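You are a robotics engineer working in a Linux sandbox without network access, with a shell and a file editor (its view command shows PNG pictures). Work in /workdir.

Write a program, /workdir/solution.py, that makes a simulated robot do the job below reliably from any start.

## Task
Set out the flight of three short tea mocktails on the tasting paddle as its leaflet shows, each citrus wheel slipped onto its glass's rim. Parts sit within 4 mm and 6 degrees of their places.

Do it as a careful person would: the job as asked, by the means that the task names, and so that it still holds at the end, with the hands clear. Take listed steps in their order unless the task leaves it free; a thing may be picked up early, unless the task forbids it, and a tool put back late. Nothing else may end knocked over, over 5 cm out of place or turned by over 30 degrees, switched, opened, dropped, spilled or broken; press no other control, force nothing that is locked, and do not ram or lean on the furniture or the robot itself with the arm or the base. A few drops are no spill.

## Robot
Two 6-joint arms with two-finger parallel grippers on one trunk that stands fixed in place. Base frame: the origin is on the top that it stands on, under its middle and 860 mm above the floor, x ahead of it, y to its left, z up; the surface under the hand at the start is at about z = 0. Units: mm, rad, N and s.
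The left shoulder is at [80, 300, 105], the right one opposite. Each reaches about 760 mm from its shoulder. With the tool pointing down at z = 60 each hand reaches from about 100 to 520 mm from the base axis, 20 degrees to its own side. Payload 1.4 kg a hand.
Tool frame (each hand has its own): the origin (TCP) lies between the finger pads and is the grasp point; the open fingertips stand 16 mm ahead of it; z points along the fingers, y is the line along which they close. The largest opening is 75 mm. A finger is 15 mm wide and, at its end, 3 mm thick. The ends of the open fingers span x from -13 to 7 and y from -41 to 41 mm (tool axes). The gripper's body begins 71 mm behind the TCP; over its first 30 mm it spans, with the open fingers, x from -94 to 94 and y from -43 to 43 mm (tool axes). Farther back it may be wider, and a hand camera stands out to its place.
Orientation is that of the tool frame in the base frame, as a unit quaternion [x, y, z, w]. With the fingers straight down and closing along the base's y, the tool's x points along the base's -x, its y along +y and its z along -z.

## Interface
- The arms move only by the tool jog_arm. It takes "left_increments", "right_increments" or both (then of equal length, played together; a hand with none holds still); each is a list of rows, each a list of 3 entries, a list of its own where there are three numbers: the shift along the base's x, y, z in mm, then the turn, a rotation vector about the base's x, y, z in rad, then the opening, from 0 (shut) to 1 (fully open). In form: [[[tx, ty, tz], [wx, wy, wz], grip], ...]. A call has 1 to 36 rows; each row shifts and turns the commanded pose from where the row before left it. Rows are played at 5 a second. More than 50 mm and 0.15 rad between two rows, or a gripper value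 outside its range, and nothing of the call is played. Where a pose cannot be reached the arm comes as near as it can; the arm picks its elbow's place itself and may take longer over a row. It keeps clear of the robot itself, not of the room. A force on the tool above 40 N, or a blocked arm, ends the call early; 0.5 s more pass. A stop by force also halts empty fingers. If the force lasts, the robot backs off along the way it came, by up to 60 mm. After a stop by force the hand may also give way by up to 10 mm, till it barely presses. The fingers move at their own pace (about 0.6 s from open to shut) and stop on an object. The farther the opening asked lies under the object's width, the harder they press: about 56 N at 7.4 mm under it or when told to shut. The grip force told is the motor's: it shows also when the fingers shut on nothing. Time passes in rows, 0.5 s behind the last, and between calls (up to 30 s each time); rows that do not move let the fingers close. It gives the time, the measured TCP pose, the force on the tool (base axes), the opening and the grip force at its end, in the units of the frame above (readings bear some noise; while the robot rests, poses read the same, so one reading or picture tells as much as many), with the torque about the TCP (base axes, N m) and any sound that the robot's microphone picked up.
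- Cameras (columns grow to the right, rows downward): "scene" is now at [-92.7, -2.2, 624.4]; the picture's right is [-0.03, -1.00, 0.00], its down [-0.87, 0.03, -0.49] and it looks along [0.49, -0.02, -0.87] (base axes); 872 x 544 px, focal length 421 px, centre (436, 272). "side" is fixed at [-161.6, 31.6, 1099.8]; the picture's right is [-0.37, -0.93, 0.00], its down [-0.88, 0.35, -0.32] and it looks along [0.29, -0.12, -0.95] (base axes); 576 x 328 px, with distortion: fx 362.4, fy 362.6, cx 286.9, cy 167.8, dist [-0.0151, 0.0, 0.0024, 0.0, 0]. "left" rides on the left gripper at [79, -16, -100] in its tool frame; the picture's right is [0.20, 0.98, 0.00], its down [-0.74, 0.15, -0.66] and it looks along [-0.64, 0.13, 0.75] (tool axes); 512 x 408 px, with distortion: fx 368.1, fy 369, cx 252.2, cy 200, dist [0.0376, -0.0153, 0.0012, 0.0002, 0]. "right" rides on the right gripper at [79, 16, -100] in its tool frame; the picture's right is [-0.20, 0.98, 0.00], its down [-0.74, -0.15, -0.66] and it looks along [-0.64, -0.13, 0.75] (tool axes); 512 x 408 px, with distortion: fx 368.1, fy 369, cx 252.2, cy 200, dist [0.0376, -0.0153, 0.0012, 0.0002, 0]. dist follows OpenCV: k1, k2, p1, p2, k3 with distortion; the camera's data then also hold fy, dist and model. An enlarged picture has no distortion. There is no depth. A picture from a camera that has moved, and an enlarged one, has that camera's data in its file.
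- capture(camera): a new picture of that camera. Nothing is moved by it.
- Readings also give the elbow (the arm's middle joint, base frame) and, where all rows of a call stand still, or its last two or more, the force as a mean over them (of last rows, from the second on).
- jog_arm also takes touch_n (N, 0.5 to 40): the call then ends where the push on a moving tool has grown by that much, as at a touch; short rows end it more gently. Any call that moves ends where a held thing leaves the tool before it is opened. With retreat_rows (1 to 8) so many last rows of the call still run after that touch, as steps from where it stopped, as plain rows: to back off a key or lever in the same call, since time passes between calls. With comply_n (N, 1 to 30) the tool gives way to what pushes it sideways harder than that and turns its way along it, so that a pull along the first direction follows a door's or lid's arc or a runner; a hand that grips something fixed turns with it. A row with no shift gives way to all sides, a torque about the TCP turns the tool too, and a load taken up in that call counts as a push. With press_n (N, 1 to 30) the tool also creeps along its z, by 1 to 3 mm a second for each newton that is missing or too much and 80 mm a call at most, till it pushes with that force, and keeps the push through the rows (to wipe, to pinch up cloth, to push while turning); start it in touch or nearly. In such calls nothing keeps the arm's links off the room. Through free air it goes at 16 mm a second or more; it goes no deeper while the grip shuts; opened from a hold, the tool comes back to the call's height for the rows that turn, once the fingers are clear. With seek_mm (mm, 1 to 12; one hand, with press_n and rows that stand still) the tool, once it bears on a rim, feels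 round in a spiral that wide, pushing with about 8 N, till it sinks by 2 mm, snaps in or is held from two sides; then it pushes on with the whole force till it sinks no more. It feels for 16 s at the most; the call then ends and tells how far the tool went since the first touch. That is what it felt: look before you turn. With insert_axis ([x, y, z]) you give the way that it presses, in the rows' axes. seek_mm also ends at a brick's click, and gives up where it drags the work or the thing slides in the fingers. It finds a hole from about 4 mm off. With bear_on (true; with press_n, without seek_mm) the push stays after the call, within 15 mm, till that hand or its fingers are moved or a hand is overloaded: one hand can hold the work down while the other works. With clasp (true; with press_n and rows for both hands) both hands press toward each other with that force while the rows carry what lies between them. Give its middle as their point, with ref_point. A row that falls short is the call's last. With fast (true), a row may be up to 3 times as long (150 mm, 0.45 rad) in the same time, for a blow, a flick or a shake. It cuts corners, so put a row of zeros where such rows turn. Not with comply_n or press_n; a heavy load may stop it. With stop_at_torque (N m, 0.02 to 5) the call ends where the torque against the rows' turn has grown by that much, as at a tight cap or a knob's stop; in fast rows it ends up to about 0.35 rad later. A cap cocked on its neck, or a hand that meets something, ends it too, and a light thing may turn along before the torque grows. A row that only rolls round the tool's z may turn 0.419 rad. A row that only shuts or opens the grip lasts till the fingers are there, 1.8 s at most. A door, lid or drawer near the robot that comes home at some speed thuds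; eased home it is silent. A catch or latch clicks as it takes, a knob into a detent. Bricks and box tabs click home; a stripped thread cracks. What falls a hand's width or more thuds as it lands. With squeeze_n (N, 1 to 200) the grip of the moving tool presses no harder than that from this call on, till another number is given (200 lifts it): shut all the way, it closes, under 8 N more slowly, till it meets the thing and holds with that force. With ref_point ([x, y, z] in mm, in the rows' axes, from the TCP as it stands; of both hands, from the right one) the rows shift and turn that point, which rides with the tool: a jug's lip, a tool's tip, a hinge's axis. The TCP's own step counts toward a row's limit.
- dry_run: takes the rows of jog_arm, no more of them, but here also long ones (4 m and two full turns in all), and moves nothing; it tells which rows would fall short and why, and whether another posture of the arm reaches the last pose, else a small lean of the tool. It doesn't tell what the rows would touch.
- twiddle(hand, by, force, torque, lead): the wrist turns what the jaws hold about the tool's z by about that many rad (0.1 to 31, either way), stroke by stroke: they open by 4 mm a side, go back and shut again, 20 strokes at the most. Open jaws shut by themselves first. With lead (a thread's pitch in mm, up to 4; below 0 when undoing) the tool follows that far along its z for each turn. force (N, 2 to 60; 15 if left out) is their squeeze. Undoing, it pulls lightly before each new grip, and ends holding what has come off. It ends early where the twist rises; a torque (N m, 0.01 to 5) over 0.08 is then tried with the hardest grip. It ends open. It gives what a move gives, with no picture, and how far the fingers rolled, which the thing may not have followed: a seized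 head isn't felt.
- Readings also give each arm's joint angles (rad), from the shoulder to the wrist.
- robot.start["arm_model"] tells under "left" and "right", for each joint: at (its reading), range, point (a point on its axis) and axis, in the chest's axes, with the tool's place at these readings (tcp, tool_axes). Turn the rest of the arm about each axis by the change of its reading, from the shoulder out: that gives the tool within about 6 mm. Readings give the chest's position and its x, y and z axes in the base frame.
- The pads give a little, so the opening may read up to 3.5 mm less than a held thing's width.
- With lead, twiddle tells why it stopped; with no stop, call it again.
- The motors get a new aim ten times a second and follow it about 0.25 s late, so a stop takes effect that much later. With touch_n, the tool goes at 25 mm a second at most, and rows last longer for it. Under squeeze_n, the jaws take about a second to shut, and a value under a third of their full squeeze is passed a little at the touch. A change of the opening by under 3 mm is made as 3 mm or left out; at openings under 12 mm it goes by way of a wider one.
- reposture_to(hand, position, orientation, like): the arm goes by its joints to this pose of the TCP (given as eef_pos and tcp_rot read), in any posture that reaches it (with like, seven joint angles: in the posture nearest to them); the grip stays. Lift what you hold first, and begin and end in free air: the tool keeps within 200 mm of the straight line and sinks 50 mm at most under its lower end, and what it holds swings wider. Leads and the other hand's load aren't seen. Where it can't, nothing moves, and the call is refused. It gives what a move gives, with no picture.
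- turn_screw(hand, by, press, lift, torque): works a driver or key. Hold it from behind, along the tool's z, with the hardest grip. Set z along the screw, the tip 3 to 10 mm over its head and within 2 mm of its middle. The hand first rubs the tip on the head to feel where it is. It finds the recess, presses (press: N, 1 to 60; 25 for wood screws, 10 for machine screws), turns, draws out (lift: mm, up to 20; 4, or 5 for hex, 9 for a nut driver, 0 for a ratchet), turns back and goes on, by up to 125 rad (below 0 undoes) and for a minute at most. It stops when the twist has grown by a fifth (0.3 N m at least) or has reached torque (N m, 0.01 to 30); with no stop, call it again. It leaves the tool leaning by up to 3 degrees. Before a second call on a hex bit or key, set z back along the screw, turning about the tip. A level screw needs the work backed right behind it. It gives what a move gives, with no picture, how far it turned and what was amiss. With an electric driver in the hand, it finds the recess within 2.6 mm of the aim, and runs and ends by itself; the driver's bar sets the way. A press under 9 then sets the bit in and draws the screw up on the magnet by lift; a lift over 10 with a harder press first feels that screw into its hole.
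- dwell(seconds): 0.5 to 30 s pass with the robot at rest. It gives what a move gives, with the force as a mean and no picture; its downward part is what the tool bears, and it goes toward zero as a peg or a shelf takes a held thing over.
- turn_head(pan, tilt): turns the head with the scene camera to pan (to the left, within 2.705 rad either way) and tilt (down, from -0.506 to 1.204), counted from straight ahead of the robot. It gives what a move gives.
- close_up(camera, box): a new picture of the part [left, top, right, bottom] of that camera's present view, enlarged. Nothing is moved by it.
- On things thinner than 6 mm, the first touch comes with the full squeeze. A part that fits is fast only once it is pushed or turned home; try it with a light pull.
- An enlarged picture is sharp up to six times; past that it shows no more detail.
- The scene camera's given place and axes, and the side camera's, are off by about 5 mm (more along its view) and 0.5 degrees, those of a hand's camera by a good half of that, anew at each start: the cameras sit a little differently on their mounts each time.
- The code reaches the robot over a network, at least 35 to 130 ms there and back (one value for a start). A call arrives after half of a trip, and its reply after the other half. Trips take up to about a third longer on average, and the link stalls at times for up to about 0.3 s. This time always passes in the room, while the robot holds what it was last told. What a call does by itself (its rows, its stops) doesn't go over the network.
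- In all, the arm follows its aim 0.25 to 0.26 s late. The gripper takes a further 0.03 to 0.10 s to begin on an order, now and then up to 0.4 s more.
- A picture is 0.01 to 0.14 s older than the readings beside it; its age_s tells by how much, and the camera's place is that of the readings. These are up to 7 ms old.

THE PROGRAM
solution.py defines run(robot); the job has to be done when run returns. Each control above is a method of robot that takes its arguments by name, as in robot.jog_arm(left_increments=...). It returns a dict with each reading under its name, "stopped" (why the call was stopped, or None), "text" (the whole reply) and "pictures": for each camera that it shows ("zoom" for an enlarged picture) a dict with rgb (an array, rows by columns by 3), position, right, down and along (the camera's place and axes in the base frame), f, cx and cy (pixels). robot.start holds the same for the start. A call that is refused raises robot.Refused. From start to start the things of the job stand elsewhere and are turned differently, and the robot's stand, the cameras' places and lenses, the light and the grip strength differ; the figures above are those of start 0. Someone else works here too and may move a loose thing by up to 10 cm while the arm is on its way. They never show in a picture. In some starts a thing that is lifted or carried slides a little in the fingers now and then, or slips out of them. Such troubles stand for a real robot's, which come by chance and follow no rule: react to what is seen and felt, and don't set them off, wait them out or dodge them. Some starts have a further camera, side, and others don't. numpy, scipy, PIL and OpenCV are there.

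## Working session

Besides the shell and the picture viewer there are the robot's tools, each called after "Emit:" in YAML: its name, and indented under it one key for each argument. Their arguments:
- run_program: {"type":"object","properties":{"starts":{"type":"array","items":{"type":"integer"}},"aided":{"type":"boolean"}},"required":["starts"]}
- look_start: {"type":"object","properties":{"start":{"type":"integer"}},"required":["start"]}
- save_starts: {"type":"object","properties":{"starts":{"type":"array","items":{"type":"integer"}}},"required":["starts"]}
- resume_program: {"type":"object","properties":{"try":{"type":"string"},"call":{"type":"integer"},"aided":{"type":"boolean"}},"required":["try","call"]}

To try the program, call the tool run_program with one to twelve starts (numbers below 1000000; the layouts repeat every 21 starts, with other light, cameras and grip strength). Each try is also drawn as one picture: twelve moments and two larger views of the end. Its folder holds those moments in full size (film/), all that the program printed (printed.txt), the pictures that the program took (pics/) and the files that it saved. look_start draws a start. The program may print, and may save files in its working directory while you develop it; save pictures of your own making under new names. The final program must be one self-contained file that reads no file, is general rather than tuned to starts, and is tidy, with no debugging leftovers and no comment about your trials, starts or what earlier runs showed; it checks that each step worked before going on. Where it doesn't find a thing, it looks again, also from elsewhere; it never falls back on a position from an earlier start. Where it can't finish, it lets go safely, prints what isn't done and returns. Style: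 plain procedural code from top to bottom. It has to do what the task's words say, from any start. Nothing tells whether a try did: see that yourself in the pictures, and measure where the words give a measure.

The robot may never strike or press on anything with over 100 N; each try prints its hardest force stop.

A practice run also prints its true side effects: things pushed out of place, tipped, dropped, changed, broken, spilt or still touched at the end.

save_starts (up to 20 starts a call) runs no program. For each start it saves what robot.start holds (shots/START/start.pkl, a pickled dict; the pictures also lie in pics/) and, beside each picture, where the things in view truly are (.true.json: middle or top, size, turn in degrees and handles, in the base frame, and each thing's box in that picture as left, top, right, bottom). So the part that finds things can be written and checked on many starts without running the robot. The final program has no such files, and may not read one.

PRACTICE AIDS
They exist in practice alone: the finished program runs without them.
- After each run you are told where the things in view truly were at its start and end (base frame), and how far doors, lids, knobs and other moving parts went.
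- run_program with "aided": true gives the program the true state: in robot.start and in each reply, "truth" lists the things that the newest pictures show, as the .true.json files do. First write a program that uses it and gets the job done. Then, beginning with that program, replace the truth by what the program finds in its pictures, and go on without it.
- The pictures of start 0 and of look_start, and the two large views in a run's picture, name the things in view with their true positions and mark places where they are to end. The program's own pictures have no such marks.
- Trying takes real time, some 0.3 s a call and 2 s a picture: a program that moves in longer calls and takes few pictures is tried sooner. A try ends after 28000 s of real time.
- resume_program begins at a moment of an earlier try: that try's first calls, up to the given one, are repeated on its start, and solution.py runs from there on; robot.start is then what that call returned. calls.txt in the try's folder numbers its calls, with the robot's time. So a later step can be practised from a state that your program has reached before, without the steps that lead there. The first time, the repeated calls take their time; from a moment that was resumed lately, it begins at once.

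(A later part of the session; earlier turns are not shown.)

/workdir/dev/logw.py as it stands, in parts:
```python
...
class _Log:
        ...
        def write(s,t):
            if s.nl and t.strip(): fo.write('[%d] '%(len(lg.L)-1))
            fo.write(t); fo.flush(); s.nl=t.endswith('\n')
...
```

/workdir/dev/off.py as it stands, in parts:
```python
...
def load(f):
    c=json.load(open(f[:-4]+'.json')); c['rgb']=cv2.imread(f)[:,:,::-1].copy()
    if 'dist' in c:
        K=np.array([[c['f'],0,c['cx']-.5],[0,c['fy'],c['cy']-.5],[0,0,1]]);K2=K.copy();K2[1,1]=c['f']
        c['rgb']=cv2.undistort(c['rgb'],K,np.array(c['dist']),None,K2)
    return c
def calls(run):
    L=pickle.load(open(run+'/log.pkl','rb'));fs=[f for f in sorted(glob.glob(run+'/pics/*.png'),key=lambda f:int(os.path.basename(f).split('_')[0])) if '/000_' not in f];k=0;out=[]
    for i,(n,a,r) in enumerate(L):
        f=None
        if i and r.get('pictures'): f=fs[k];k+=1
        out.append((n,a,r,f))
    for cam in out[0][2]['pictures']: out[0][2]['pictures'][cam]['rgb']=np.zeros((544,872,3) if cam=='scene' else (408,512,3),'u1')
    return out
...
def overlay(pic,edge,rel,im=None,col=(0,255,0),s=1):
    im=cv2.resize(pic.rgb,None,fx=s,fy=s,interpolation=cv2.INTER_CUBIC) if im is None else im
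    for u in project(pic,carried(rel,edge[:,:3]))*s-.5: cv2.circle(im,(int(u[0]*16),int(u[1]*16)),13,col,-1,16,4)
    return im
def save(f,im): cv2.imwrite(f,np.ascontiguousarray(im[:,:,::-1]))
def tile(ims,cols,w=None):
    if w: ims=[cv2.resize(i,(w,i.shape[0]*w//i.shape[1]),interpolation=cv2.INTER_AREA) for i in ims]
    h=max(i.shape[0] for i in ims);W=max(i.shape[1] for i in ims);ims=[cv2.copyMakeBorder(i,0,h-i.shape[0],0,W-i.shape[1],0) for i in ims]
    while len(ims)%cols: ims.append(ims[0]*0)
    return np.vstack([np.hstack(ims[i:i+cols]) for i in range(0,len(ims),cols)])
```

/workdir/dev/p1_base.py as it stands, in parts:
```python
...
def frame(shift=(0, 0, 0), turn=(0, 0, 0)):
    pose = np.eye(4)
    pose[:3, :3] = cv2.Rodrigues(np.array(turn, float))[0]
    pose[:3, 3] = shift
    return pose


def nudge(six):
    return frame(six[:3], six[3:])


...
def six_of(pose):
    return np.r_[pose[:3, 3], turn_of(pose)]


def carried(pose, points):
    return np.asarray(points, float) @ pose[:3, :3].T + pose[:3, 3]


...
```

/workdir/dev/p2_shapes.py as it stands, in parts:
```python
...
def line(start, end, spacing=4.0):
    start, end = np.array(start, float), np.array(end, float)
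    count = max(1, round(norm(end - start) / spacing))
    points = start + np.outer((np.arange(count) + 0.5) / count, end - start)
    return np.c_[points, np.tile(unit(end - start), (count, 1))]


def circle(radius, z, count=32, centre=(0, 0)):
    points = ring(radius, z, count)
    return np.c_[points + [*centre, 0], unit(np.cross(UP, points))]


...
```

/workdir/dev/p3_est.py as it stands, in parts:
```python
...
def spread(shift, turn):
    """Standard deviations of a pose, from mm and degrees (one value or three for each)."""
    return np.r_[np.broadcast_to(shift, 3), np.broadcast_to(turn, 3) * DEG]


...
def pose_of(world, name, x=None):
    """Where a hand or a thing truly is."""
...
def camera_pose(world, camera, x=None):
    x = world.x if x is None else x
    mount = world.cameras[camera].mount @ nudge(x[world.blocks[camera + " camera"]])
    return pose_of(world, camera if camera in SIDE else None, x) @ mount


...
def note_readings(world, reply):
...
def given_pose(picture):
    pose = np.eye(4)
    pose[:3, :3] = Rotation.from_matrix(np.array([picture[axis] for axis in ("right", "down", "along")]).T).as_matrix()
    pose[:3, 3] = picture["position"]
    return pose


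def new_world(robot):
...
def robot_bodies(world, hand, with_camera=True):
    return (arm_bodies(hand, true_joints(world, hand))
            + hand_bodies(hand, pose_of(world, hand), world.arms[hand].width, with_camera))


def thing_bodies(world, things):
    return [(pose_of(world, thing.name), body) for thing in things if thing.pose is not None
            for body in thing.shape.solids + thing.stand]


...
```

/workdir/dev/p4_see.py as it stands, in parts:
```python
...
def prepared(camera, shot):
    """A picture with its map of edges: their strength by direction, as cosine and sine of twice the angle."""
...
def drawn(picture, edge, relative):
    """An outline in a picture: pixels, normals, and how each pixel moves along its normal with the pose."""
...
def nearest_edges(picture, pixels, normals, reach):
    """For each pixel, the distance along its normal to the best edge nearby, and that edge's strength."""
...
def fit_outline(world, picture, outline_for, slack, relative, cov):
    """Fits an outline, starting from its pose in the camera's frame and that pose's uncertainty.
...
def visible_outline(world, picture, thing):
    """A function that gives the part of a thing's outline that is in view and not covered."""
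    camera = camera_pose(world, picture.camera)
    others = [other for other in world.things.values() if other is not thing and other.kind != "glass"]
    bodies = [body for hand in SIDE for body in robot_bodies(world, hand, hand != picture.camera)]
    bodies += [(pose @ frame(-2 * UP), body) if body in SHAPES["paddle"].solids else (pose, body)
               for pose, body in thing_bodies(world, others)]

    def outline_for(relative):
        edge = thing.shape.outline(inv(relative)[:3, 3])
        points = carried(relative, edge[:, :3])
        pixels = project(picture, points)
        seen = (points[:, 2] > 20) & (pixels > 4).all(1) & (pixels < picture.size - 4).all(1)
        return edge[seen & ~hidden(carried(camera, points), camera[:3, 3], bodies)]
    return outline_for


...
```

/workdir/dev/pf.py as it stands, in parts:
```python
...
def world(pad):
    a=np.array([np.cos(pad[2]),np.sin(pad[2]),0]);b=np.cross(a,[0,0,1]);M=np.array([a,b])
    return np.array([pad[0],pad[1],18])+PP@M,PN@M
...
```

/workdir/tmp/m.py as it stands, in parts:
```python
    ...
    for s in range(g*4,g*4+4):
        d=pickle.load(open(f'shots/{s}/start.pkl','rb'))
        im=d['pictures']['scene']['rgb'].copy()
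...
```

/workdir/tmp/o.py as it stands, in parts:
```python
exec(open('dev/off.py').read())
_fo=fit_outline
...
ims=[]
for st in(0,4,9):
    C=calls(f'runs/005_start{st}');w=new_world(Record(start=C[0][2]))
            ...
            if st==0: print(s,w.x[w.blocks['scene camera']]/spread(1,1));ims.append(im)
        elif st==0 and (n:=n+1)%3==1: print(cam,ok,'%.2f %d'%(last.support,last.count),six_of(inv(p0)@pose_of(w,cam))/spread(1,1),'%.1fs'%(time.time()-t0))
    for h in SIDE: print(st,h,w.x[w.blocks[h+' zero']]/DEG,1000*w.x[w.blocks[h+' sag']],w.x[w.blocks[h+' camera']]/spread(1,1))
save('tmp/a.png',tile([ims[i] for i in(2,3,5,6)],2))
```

```bash
cd /workdir; python3 - <<'E'
import re
s=open('dev/p4_see.py').read()
old=s[s.index("    others = [other for other in world.things.values()"):s.index("\n    def outline_for(relative):")]
new='''    bodies = [body for hand in SIDE for body in robot_bodies(world, hand, hand != picture.camera)]
    for other in world.things.values():
        if other is not thing and other.kind != "glass":
            sunk = frame(-3 * UP * (other.kind == "paddle"))
            bodies += [(pose @ sunk, body) for pose, body in thing_bodies(world, [other])]
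'''
open('dev/p4_see.py','w').write(s.replace(old,new))
E
time python3 tmp/o.py
```

```text
014 pad (np.float64(0.48), 414) ca 0.25/41 ca 0.36/46 ca 0.34/46  [-2.29  1.88 10.29 -0.18  0.05  0.28]
015 pad (np.float64(0.43), 259)  [-2.15  3.12 10.65 -0.09  0.04  0.27]
016 pad (np.float64(0.44), 208)  [-2.3   3.54 10.84 -0.05  0.05  0.28]
017 pad None wh 0.50/102 wh 0.55/102 wh 0.53/102  [-2.76  3.87 11.11 -0.02  0.05  0.38]
018 pad (np.float64(0.53), 97) ca 0.59/83 ca 0.45/96 ca 0.52/96  [-2.84  3.98 11.11 -0.02  0.05  0.38]
019 pad None gl 0.53/123 gl 0.62/84 gl 0.46/148  [-3.61  3.88 11.49 -0.    0.11  0.45]
020 pad None fl 0.48/95  [-4.37  3.59 11.47 -0.02  0.16  0.46]
right False 0.23 300 [ 0.  0.  0. -0. -0.  0.] 0.1s
right True 0.32 248 [ 2.91 -3.43  2.22 -0.34  0.81 -0.07] 0.1s
right True 0.35 305 [ 0.26 -1.09  0.06  0.28  0.09  0.13] 0.1s
right True 0.28 287 [-1.8   1.55 -1.11 -0.25 -0.35 -0.05] 0.1s
right True 0.28 274 [-1.13  1.05 -0.32 -0.17 -0.23 -0.11] 0.1s
right True 0.32 284 [-0.43 -0.73  0.78  0.06 -0.06  0.13] 0.1s
left True 0.38 290 [-0.05 -0.04 -0.52  0.07 -0.24  0.09] 0.1s
left True 0.37 344 [ 0.09  0.66  0.33 -0.19  0.04  0.01] 0.1s
left True 0.35 270 [-0.68 -0.86  0.68  0.13 -0.17 -0.13] 0.1s
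left True 0.38 258 [-0.97 -1.23  0.53  0.2  -0.17  0.16] 0.1s
left True 0.38 308 [-0.25 -0.24 -0.03  0.01 -0.07  0.09] 0.1s
0 left [-0.5  -0.81  0.86 -0.94 -0.38 -0.09] [0.   1.75 0.18 0.11 1.6  0.03] [ 0.45 -0.01  0.5  -0.21  0.13  0.08]
0 right [-0.98  1.3  -0.88  2.95  1.28  0.1 ] [ 0.    1.49 -0.11  2.84 -3.86  0.01] [-0.66  2.59  5.11 -0.27  0.01  0.05]
4 left [-0.68  0.97 -0.47  0.92 -3.66 -0.42] [ 0.   -2.01  0.1   2.57 -0.1   0.06] [ 0.92 -0.46  0.98 -0.13  0.35  0.24]
4 right [-0.01  0.64  0.    0.32  1.8   1.83] [ 0.   -0.25  0.08  1.19  1.12  0.18] [ 1.   -0.51 -1.22  0.37  0.02  0.  ]
9 left [ 1.67  2.12 -0.33  2.35  0.34  2.33] [ 0.   -0.73  0.01  1.99  0.39  0.05] [ 1.75  0.65  2.65  0.22 -0.22 -0.24]
9 right [-1.08  0.25  0.28  0.86  0.3   1.85] [ 0.   -0.29  0.66  4.2   0.46  0.1 ] [-1.31 -1.32 -2.48  0.18 -0.16 -0.02]
real	0m16.662s
user	0m30.965s
sys	0m0.271s
```

View /workdir/start0/pics/000_scene.png

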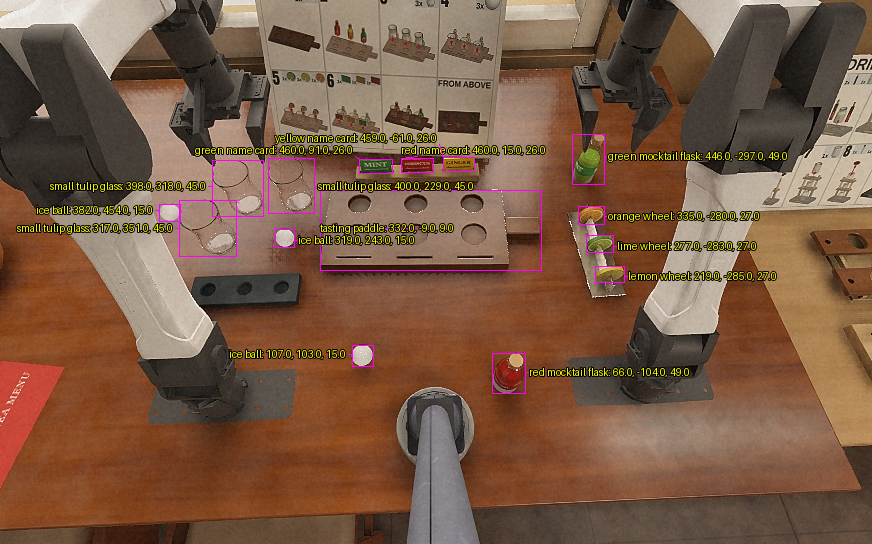

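View /workdir/tmp/a.png

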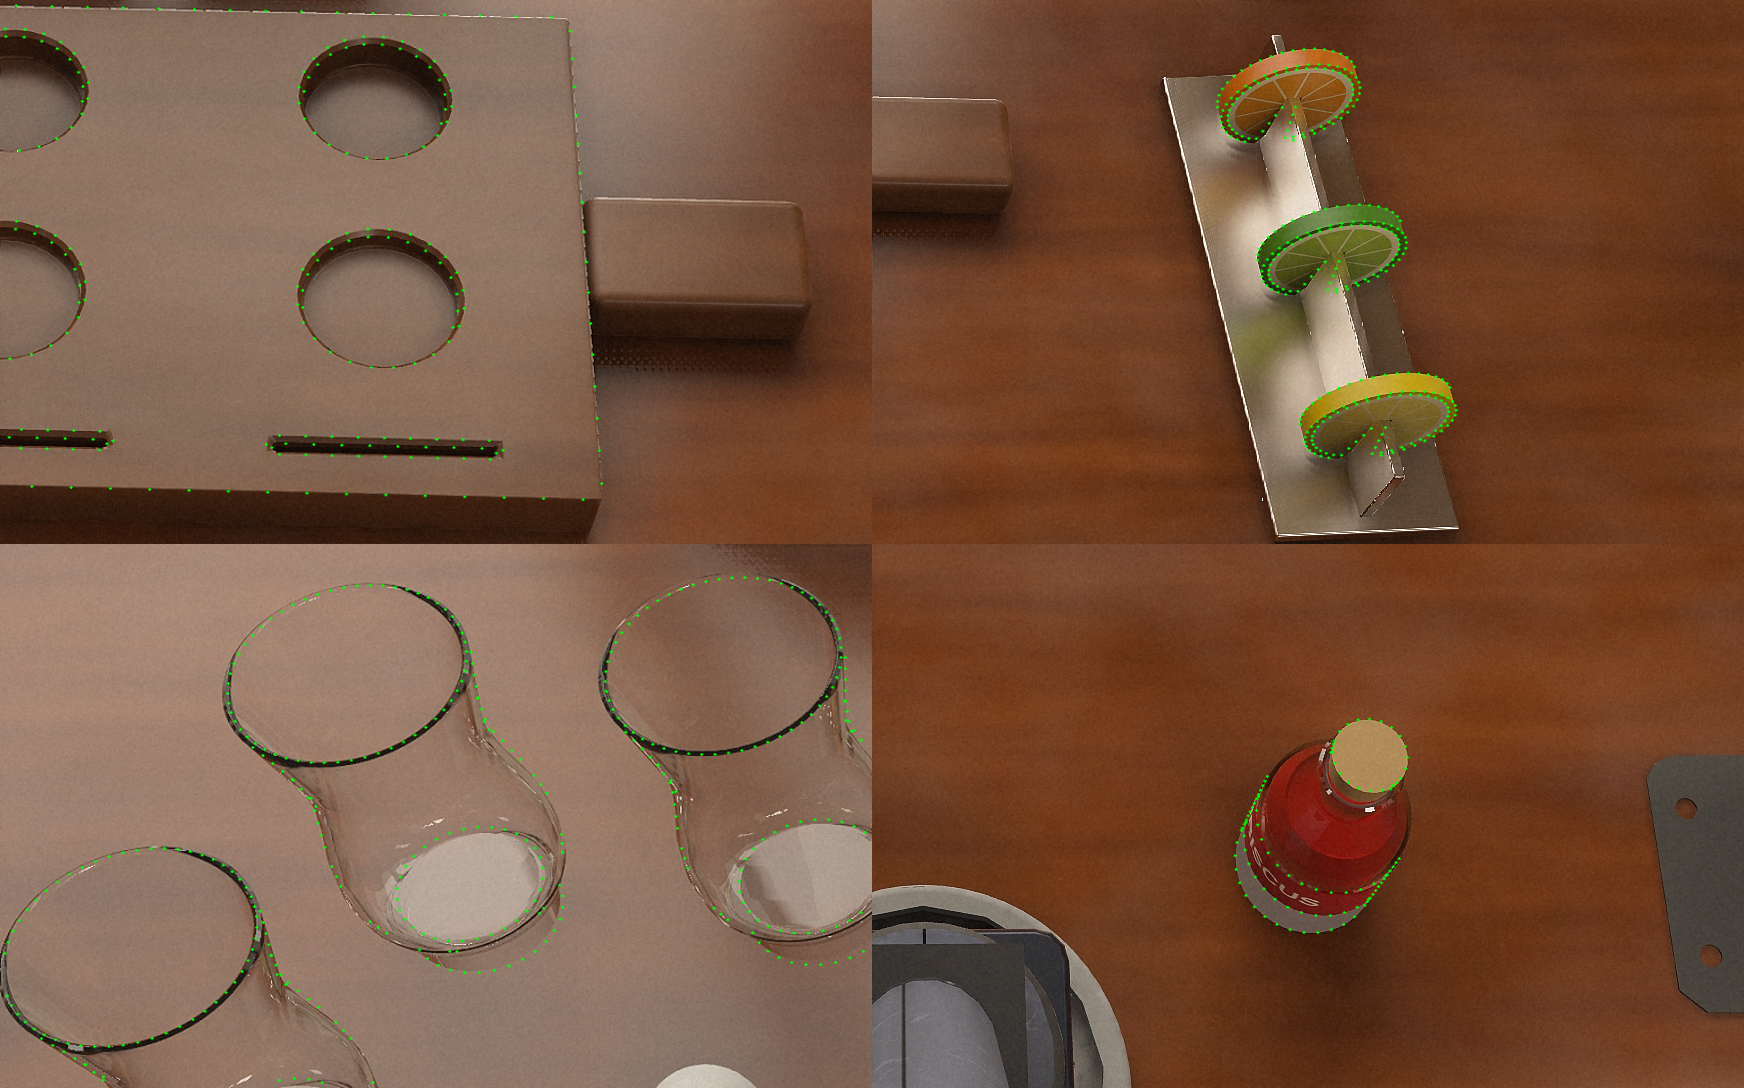

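```bash
cd /workdir; python3 - <<'E'
s=open('tmp/o.py').read()
s=s.replace("        elif st==0 and (n:=n+1)%3==1: print(","        elif st==0 and (n:=n+1)%3==1: hi.append(overlay(pic,last.edge,inv(camera_pose(w,cam))@pose_of(w,pad.name),s=1.6)); print(nm,").replace("ims=[]","ims=[];hi=[]").replace("for st in(0,4,9)","for st in(0,)").replace("save('tmp/a.png',tile([ims[i] for i in(2,3,5,6)],2))","save('tmp/a.png',tile([hi[i] for i in(0,1,3,7)],2))")
open('tmp/o2.py','w').write(s)
E
export OMP_NUM_THREADS=1 OPENBLAS_NUM_THREADS=1; time python3 tmp/o2.py | tail -13
```

```text
capture right False 0.23 300 [ 0. -0.  0.  0.  0.  0.] 0.1s
capture right True 0.32 248 [ 2.92 -3.43  2.22 -0.34  0.81 -0.07] 0.1s
capture right True 0.35 305 [ 0.26 -1.09  0.07  0.28  0.09  0.13] 0.1s
capture right True 0.28 287 [-1.76  1.56 -1.11 -0.25 -0.35 -0.03] 0.1s
capture right True 0.29 273 [-1.26  1.03 -0.33 -0.16 -0.26 -0.16] 0.1s
capture right True 0.32 283 [-0.42 -0.73  0.73  0.06 -0.06  0.14] 0.1s
capture left True 0.38 290 [-0.38 -0.11 -0.38  0.06 -0.27  0.13] 0.1s
capture left True 0.38 344 [ 0.04  0.67  0.39 -0.2   0.03  0.02] 0.1s
capture left True 0.35 270 [-0.73 -0.87  0.76  0.13 -0.16 -0.1 ] 0.1s
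capture left True 0.38 258 [-0.98 -1.2   0.59  0.2  -0.16  0.16] 0.1s
capture left True 0.37 308 [-0.28 -0.25  0.02  0.01 -0.07  0.1 ] 0.1s
0 left [-0.47 -0.74  0.86 -0.91 -0.31 -0.07] [0.   1.51 0.16 0.45 1.6  0.02] [ 0.44  0.15  0.55 -0.19  0.16  0.11]
0 right [-0.98  1.29 -0.87  2.95  1.28  0.1 ] [ 0.    1.53 -0.1   2.77 -3.9   0.01] [-0.62  2.57  5.1  -0.29 -0.    0.04]
real	0m5.812s
user	0m5.801s
sys	0m0.225s
```

View /workdir/tmp/a.png

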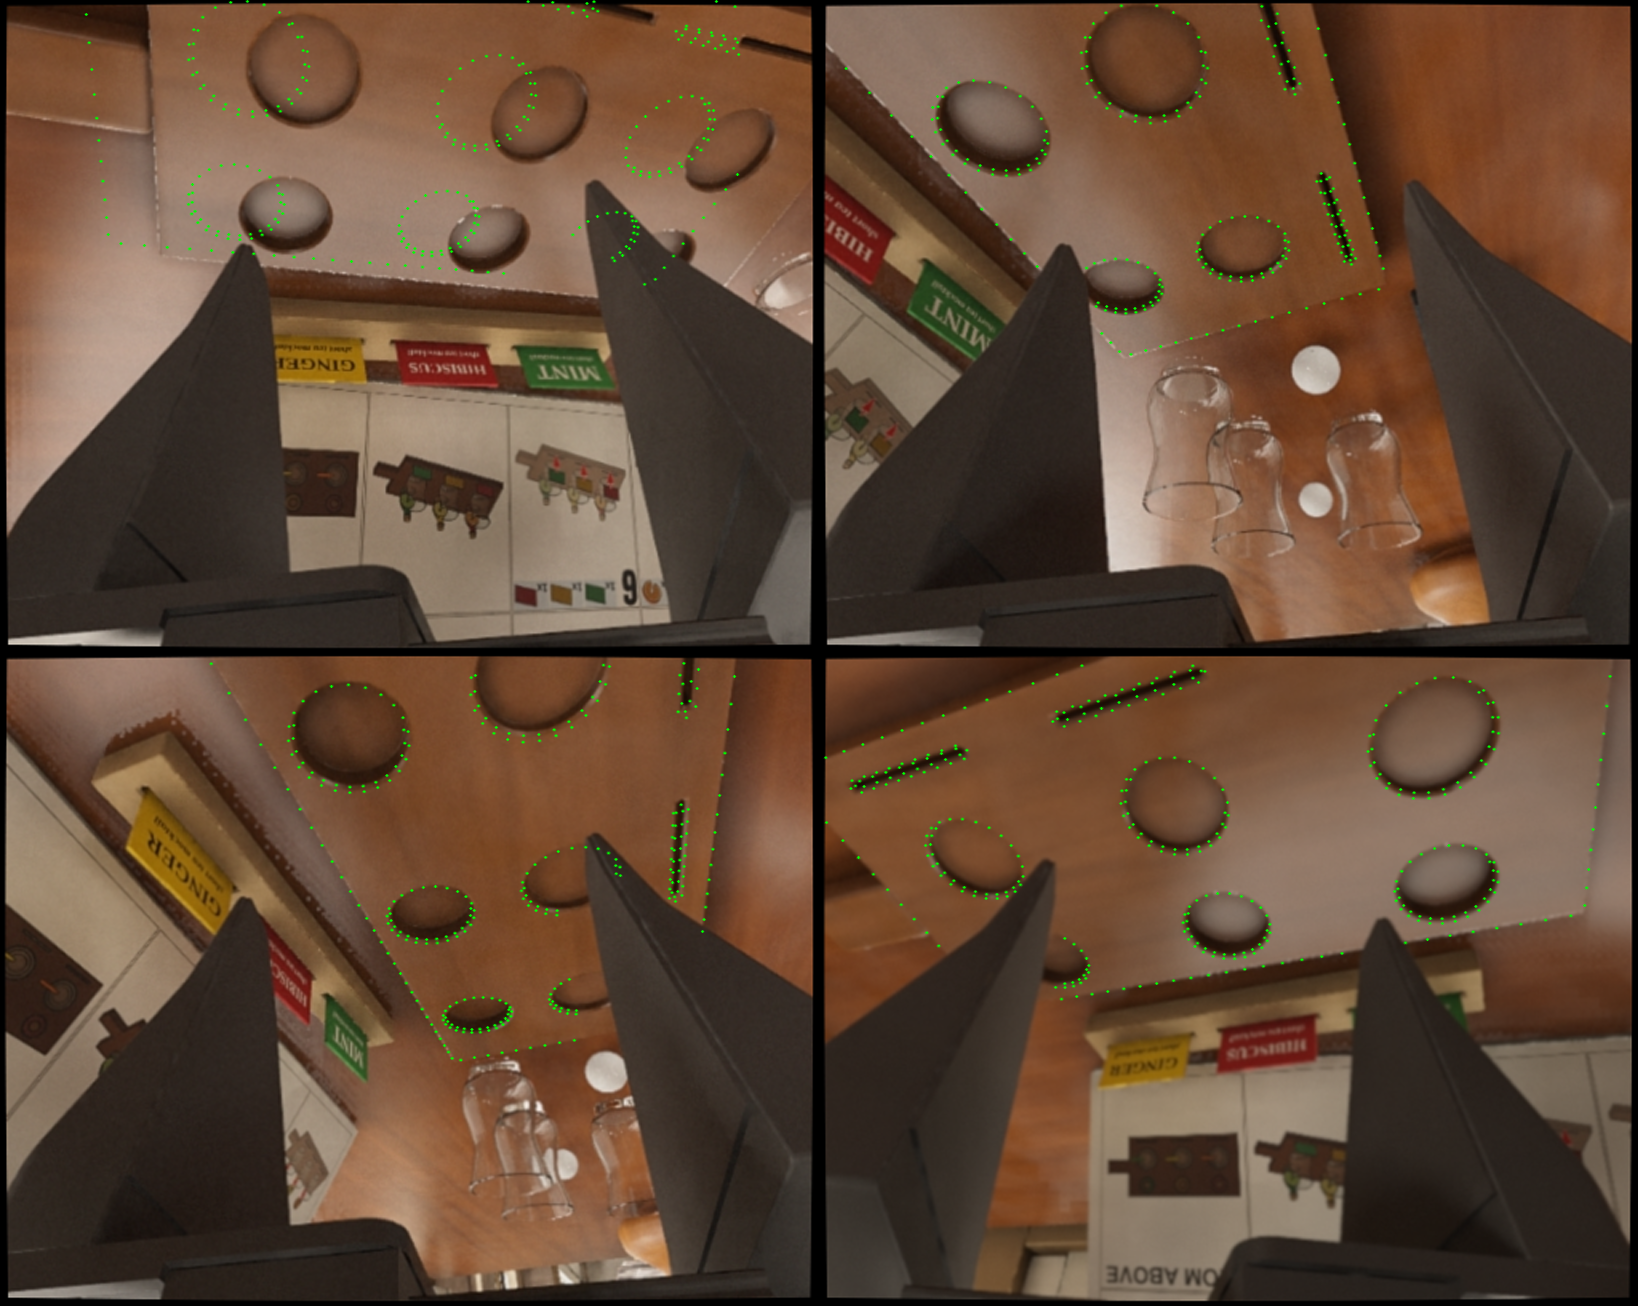

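```bash
cd /workdir; export OMP_NUM_THREADS=1 OPENBLAS_NUM_THREADS=1; cat > tmp/f2.py <<'E'
exec(open('dev/off.py').read())
ims=[]
for st in (3,):
  for h in('left','right'):
    c=load(f'shots/{st}/pics/000_{h}.png') if os.path.exists(f'shots/{st}/pics/000_{h}.png') else load(glob.glob(f'shots/{st}/pics/*{h}.png')[0])
    im=c['rgb']
    if h=='right': im=im[:,::-1]
    im=(255*(im/255.)**0.6).astype('u1')
    for (x0,y0) in((85,95),(310,135)):
        cr=cv2.resize(im[y0:y0+110,x0:x0+110],None,fx=6,fy=6,interpolation=cv2.INTER_CUBIC)
        for k in range(0,110,10):
            cv2.putText(cr,str(x0+k),(k*6,12),0,.4,(0,255,0));cv2.putText(cr,str(y0+k),(0,k*6+4),0,.4,(0,255,0))
            for j in range(0,110,10): cv2.circle(cr,(k*6,j*6),1,(0,255,0),-1)
        ims.append(cr)
save('tmp/a.png',tile(ims,2))
E
python3 tmp/f2.py; ls shots/3/pics runs/006_start0/pics runs/007_start0/pics | grep png | tr '\n' ' '
```

```text
000_left.png 000_right.png 000_scene.png 000_side.png 006_right.png 010_right.png 014_right.png 018_right.png 022_right.png 026_right.png 030_right.png 034_right.png 038_right.png 042_right.png 046_right.png 050_right.png 052_zoom.png 053_zoom.png 054_zoom.png 127_right.png 000_left.png 000_right.png 000_scene.png 000_side.png 005_left.png 006_zoom.png 011_left.png 012_zoom.png 020_right.png 021_zoom.png 026_right.png 027_zoom.png 032_scene.png 033_zoom.png 000_left.png 000_right.png 000_scene.png 000_side.png 
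```

View /workdir/tmp/a.png

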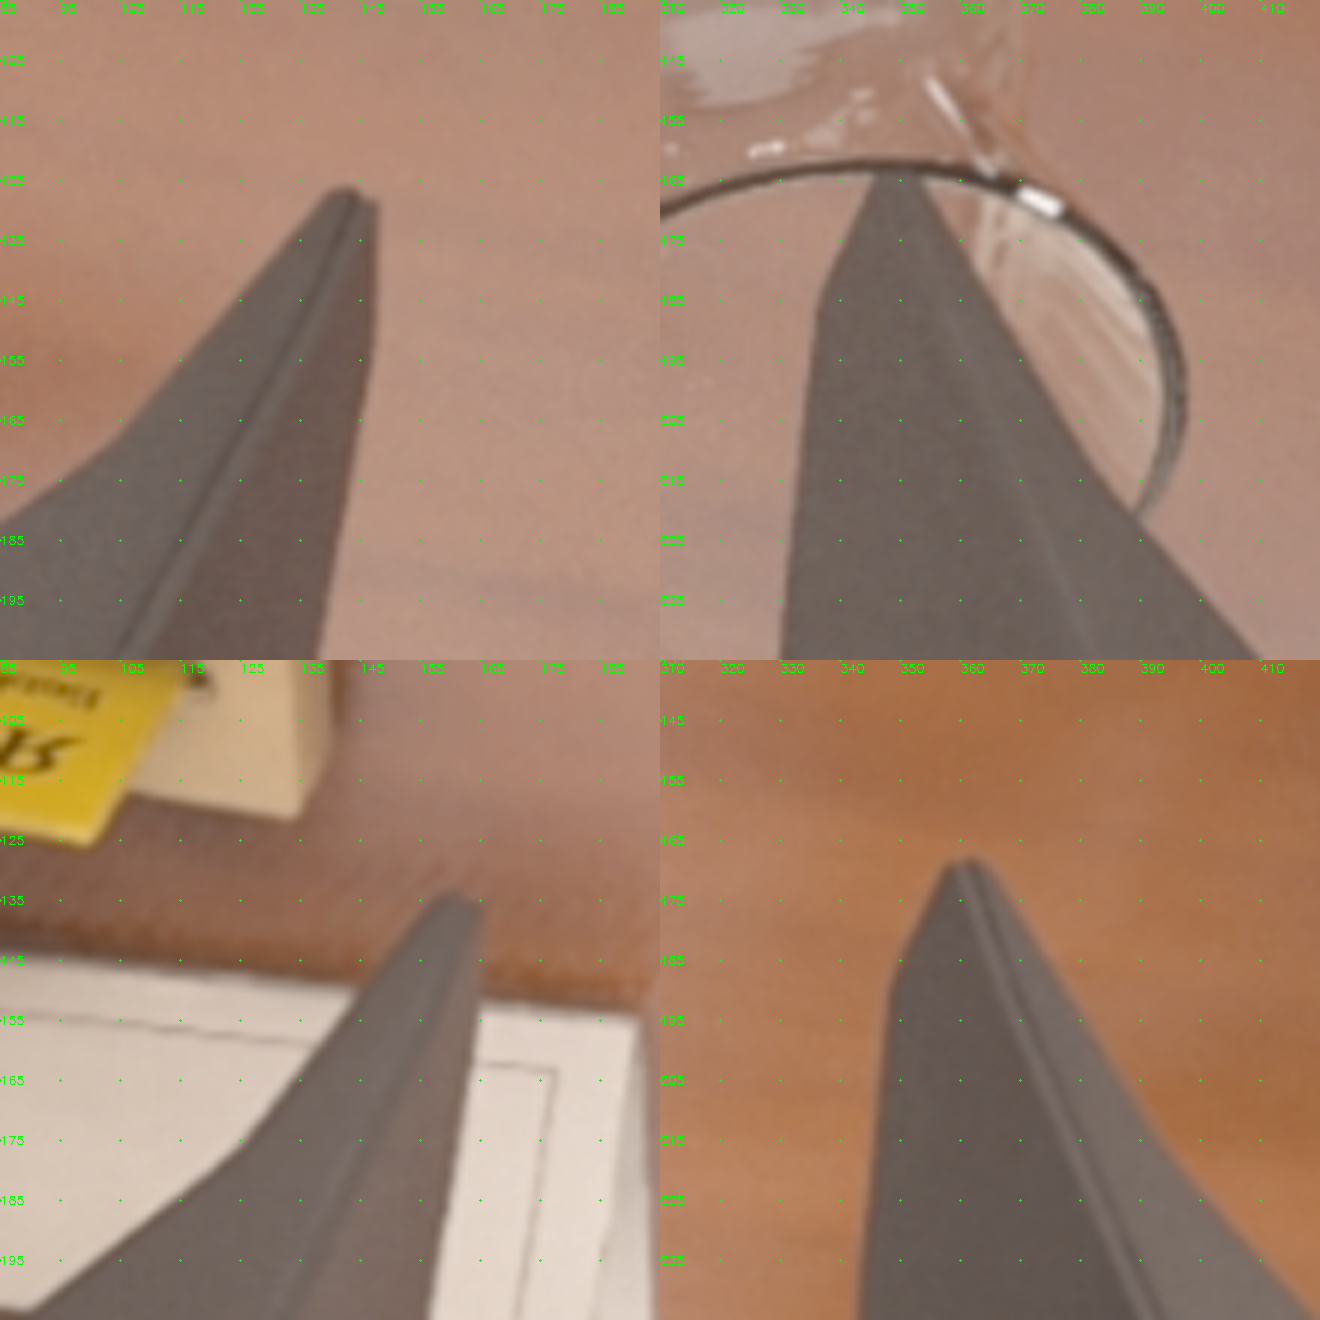

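```bash
cd /workdir; export OMP_NUM_THREADS=1 OPENBLAS_NUM_THREADS=1; cat > tmp/f3.py <<'E'
exec(open('dev/off.py').read())
S=[pickle.load(open(f'shots/{s}/start.pkl','rb')) for s in range(20)]
w=new_world(Record(start=S[3]));M=w.cameras['right'].mount;print(M,w.cameras['left'].mount)
c=S[3]['pictures']['right']
def back(u,v,y):
    d=M[:3,:3]@[(512-u-c['cx'])/c['f'],(v-c['cy'])/c['f'],1];return M[:3,3]+d*(y-M[1,3])/d[1]
# right hand: mirrored-left finger A is at +y
A=np.array([back(90,203,49.5),back(125,176.7,43.5),back(157.3,134.3,39.5),back(165.5,135.6,37.5),back(164.7,156.7,37.5),back(156.3,205,37.5)])
B=np.array([back(420,245,-48.5),back(395.8,218.3,-43.5),back(364.6,168.5,-39.5),back(357.8,168.5,-37.5),back(348.3,189.2,-37.5),back(343,245,-37.5)])
pics=[(h,prepared(h,load(f'shots/{s}/pics/000_{h}.png')),new_world(Record(start=S[s])).cameras[h].mount) for s in range(20) for h in SIDE]
def edge(h,A,B):
    m=np.array([1,-SIDE[h],1]);return np.vstack([line(P[k]*m,P[k+1]*m,1.5) for P in(A,B) for k in range(5)])
for it in range(3):
    print(A.round(1).tolist(),B.round(1).tolist());E=[];res=[]
    for h,pic,Mh in pics:
        e=edge(h,A,B);rel=inv(Mh);Ad=np.zeros((6,6));R=Mh[:3,:3];p=Mh[:3,3]
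        Ad[:3,:3]=Ad[3:,3:]=R;Ad[:3,3:]=np.cross(p,R.T).T
        f=fit_outline(w,pic,lambda r:e,0.1,rel,Ad@np.diag(spread(2.5,.35)**2)@Ad.T)
        s=-SIDE[h];E.append(np.r_[f.change*[1,s,1,s,1,s],f.support])
        px,nn,_=drawn(pic,e,rel@nudge(f.change));o,st=nearest_edges(pic,px,nn,1.2);res.append(o*s)
    E=np.array(E);print('mean',E.mean(0)/np.r_[spread(1,1),1],'sd',E.std(0)/np.r_[spread(1,1),1],'min',E[:,6].min(),'L/R',E[::2,:3].mean(0),E[1::2,:3].mean(0))
    T=nudge(E[:,:6].mean(0));A=carried(T,A);B=carried(T,B)
    for P,s in((A,1),(B,-1)):   # slide along the rays so that the pad edges lie in the pad planes
        for k,y in enumerate((49,43.5,39.5,37.5,37.5,37.5)): P[k]=M[:3,3]+(P[k]-M[:3,3])*(s*y-M[1,3])/(P[k,1]-M[1,3])
print(np.median(res,0).round(1));print(A.round(1).tolist(),B.round(1).tolist());print(np.sort(E[:,6]))
E
python3 tmp/f3.py
```

```text
[[ -0.2   -0.74  -0.64  78.63]
 [  0.98  -0.15  -0.13  16.57]
 [ -0.    -0.66   0.75 -99.9 ]
 [  0.     0.     0.     1.  ]] [[   0.2    -0.74   -0.64   78.72]
 [   0.98    0.15    0.13  -15.87]
 [   0.     -0.66    0.75 -100.58]
 [   0.      0.      0.      1.  ]]
[[2.2, 49.5, -23.0], [2.7, 43.5, -9.9], [1.7, 39.5, 17.9], [-2.0, 37.5, 23.7], [-12.1, 37.5, 23.9], [-25.5, 37.5, 9.2]] [[5.5, -48.5, -23.7], [5.8, -43.5, -13.2], [4.6, -39.5, 14.7], [3.3, -37.5, 15.9], [-7.2, -37.5, 15.8], [-21.8, -37.5, -1.6]]
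mean [ 4.24  1.46 -3.53  0.19  0.05 -0.14  0.72] sd [2.6  2.02 2.6  0.13 0.08 0.09 0.05] min 0.5055619724628639 L/R [ 4.49  1.67 -4.66] [ 4.    1.25 -2.4 ]
[[10.8, 49.0, -30.7], [10.8, 43.5, -17.8], [10.3, 39.5, 8.0], [7.1, 37.5, 12.8], [-2.3, 37.5, 12.9], [-14.5, 37.5, -1.2]] [[7.4, -49.0, -25.1], [8.2, -43.5, -14.8], [7.0, -39.5, 13.9], [5.6, -37.5, 15.3], [-5.2, -37.5, 15.1], [-20.5, -37.5, -2.5]]
mean [ 0.03  0.   -0.14  0.06 -0.02  0.    0.74] sd [2.62 1.98 2.69 0.12 0.07 0.09 0.04] min 0.642977042138694 L/R [ 0.27  0.2  -1.31] [-0.21 -0.2   1.03]
[[10.9, 49.0, -30.8], [10.8, 43.5, -18.0], [10.3, 39.5, 7.9], [7.1, 37.5, 12.8], [-2.3, 37.5, 12.9], [-14.5, 37.5, -1.3]] [[7.4, -49.0, -25.2], [8.2, -43.5, -14.9], [7.0, -39.5, 13.7], [5.6, -37.5, 15.0], [-5.2, -37.5, 14.9], [-20.5, -37.5, -2.7]]
mean [-0.01  0.    0.01  0.02 -0.01  0.02  0.75] sd [2.62 1.98 2.68 0.12 0.07 0.09 0.04] min 0.6439243612172533 L/R [ 0.23  0.2  -1.16] [-0.25 -0.19  1.18]
[ 0.3  0.2  0.1 -0.  -0.1 -0.1 -0.2 -0.2 -0.4 -0.4 -0.2 -0.1 -0.1 -0.   0.   0.1  0.2  0.2  0.2  0.2  0.3  0.4  0.4  0.4  0.4  0.6 -1.  -0.9 -0.4 -0.6  0.7  0.6  0.5  0.4  0.3  0.2  0.1  0.   0.1  0.1 -0.1 -0.   0.1
 -0.  -0.1 -0.  -0.   0.  -0.1 -0.  -0.   0.   0.   0.1  0.1  0.2  0.1 -0.2 -0.2 -0.2 -0.2 -0.2 -0.1 -0.1 -0.1 -0.1 -0.1 -0.1 -0.  -0.   0.   0.  -0.   0.  -0.1  0.7  0.4 -0.1  0.1  0.1  0.1  0.1  0.2 -0.1 -0.4 -0.2
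 -0.2 -0.2 -0.2 -0.1 -0.1 -0.1 -0.1 -0.  -0.2 -0.  -0.  -0.1 -0.2 -0.3]
[[10.9, 49.0, -30.8], [10.8, 43.5, -18.0], [10.2, 39.5, 7.9], [7.1, 37.5, 12.8], [-2.4, 37.5, 12.9], [-14.5, 37.5, -1.3]] [[7.4, -49.0, -25.2], [8.2, -43.5, -14.9], [7.0, -39.5, 13.7], [5.6, -37.5, 15.0], [-5.2, -37.5, 14.9], [-20.4, -37.5, -2.7]]
[0.64 0.69 0.69 0.69 0.7  0.7  0.7  0.7  0.71 0.71 0.71 0.71 0.73 0.73 0.73 0.74 0.74 0.74 0.75 0.75 0.75 0.76 0.76 0.76 0.77 0.77 0.77 0.77 0.77 0.77 0.78 0.78 0.78 0.78 0.79 0.8  0.8  0.8  0.8  0.8 ]
```

```bash
cd /workdir; export OMP_NUM_THREADS=1 OPENBLAS_NUM_THREADS=1; cat >> tmp/f3.py <<'E'
for P,s in((A,1),(B,-1)):
    P[:,1]-=0.37
    for k,y in enumerate((49,43.5,39.5,37.5,37.5,37.5)): P[k]=M[:3,3]+(P[k]-M[:3,3])*(s*y-M[1,3])/(P[k,1]-M[1,3])
print('FINAL',A.round(1).tolist(),B.round(1).tolist())
ms=np.array([np.r_[six_of(inv(M)@m)/spread(1,1)] for h,p,m in pics if h=='right']);print('across starts',ms.mean(0),ms.std(0))
C=calls('runs/005_start0');ms=[]
w=new_world(Record(start=C[0][2]))
for nm,a,r,f in C[1:]:
    if 'left_eef_pos' in r: note_readings(w,r);last=r
    if f and a['camera']=='right': ms.append(six_of(inv(M)@inv(pose_of(w,'right'))@given_pose(load(f)))/spread(1,1))
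print(np.mean(ms,0),np.std(ms,0));print({k:v for k,v in last.items() if k.startswith('right') or k in('t','stopped')}); print([k for k in C[-3][2]], C[-3][0])
E
python3 tmp/f3.py | tail -5
```

```text
FINAL [[10.2, 49.0, -30.0], [9.9, 43.5, -16.8], [9.1, 39.5, 9.7], [5.8, 37.5, 14.9], [-3.8, 37.5, 15.0], [-16.2, 37.5, 0.5]] [[7.8, -49.0, -25.6], [8.6, -43.5, -15.4], [7.5, -39.5, 13.0], [6.1, -37.5, 14.3], [-4.6, -37.5, 14.1], [-19.8, -37.5, -3.3]]
across starts [-0.3   0.17 -0.05  0.04 -0.16  0.05] [0.3  0.34 0.16 0.07 0.09 0.06]
[-0.05 -0.42 -0.25  0.07 -0.2  -0.05] [0.15 0.21 0.18 0.06 0.08 0.05]
{'stopped': None, 't': 120.4, 'right_eef_pos': [318.8, -301.4, 228.8], 'right_tcp_rot': [-0.003, 0.977, -0.004, 0.213], 'right_ft_force': [1.2, -0.6, 0.5], 'right_mean force': [0.27, 0.43, 0.31], 'right_torque': [-0.04, 0.04, 0.02], 'right_width': 75.0, 'right_grasp_force': 0.0, 'right_joint angles': [-0.002, -0.199, 0.0, 1.593, 1.316, 1.576, -0.009], 'right_elbow': [27.9, -299.9, 363.8]}
['stopped', 'text', 't', 'left_eef_pos', 'left_tcp_rot', 'left_ft_force', 'left_mean force', 'left_torque', 'left_width', 'left_grasp_force', 'left_joint angles', 'left_elbow', 'right_eef_pos', 'right_tcp_rot', 'right_ft_force', 'right_mean force', 'right_torque', 'right_width', 'right_grasp_force', 'right_joint angles', 'right_elbow', "left joints allow a turn about the tool's z of", 'chest position', 'chest axes', 'head pan, tilt', 'truth', 'pictures'] jog_arm
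```

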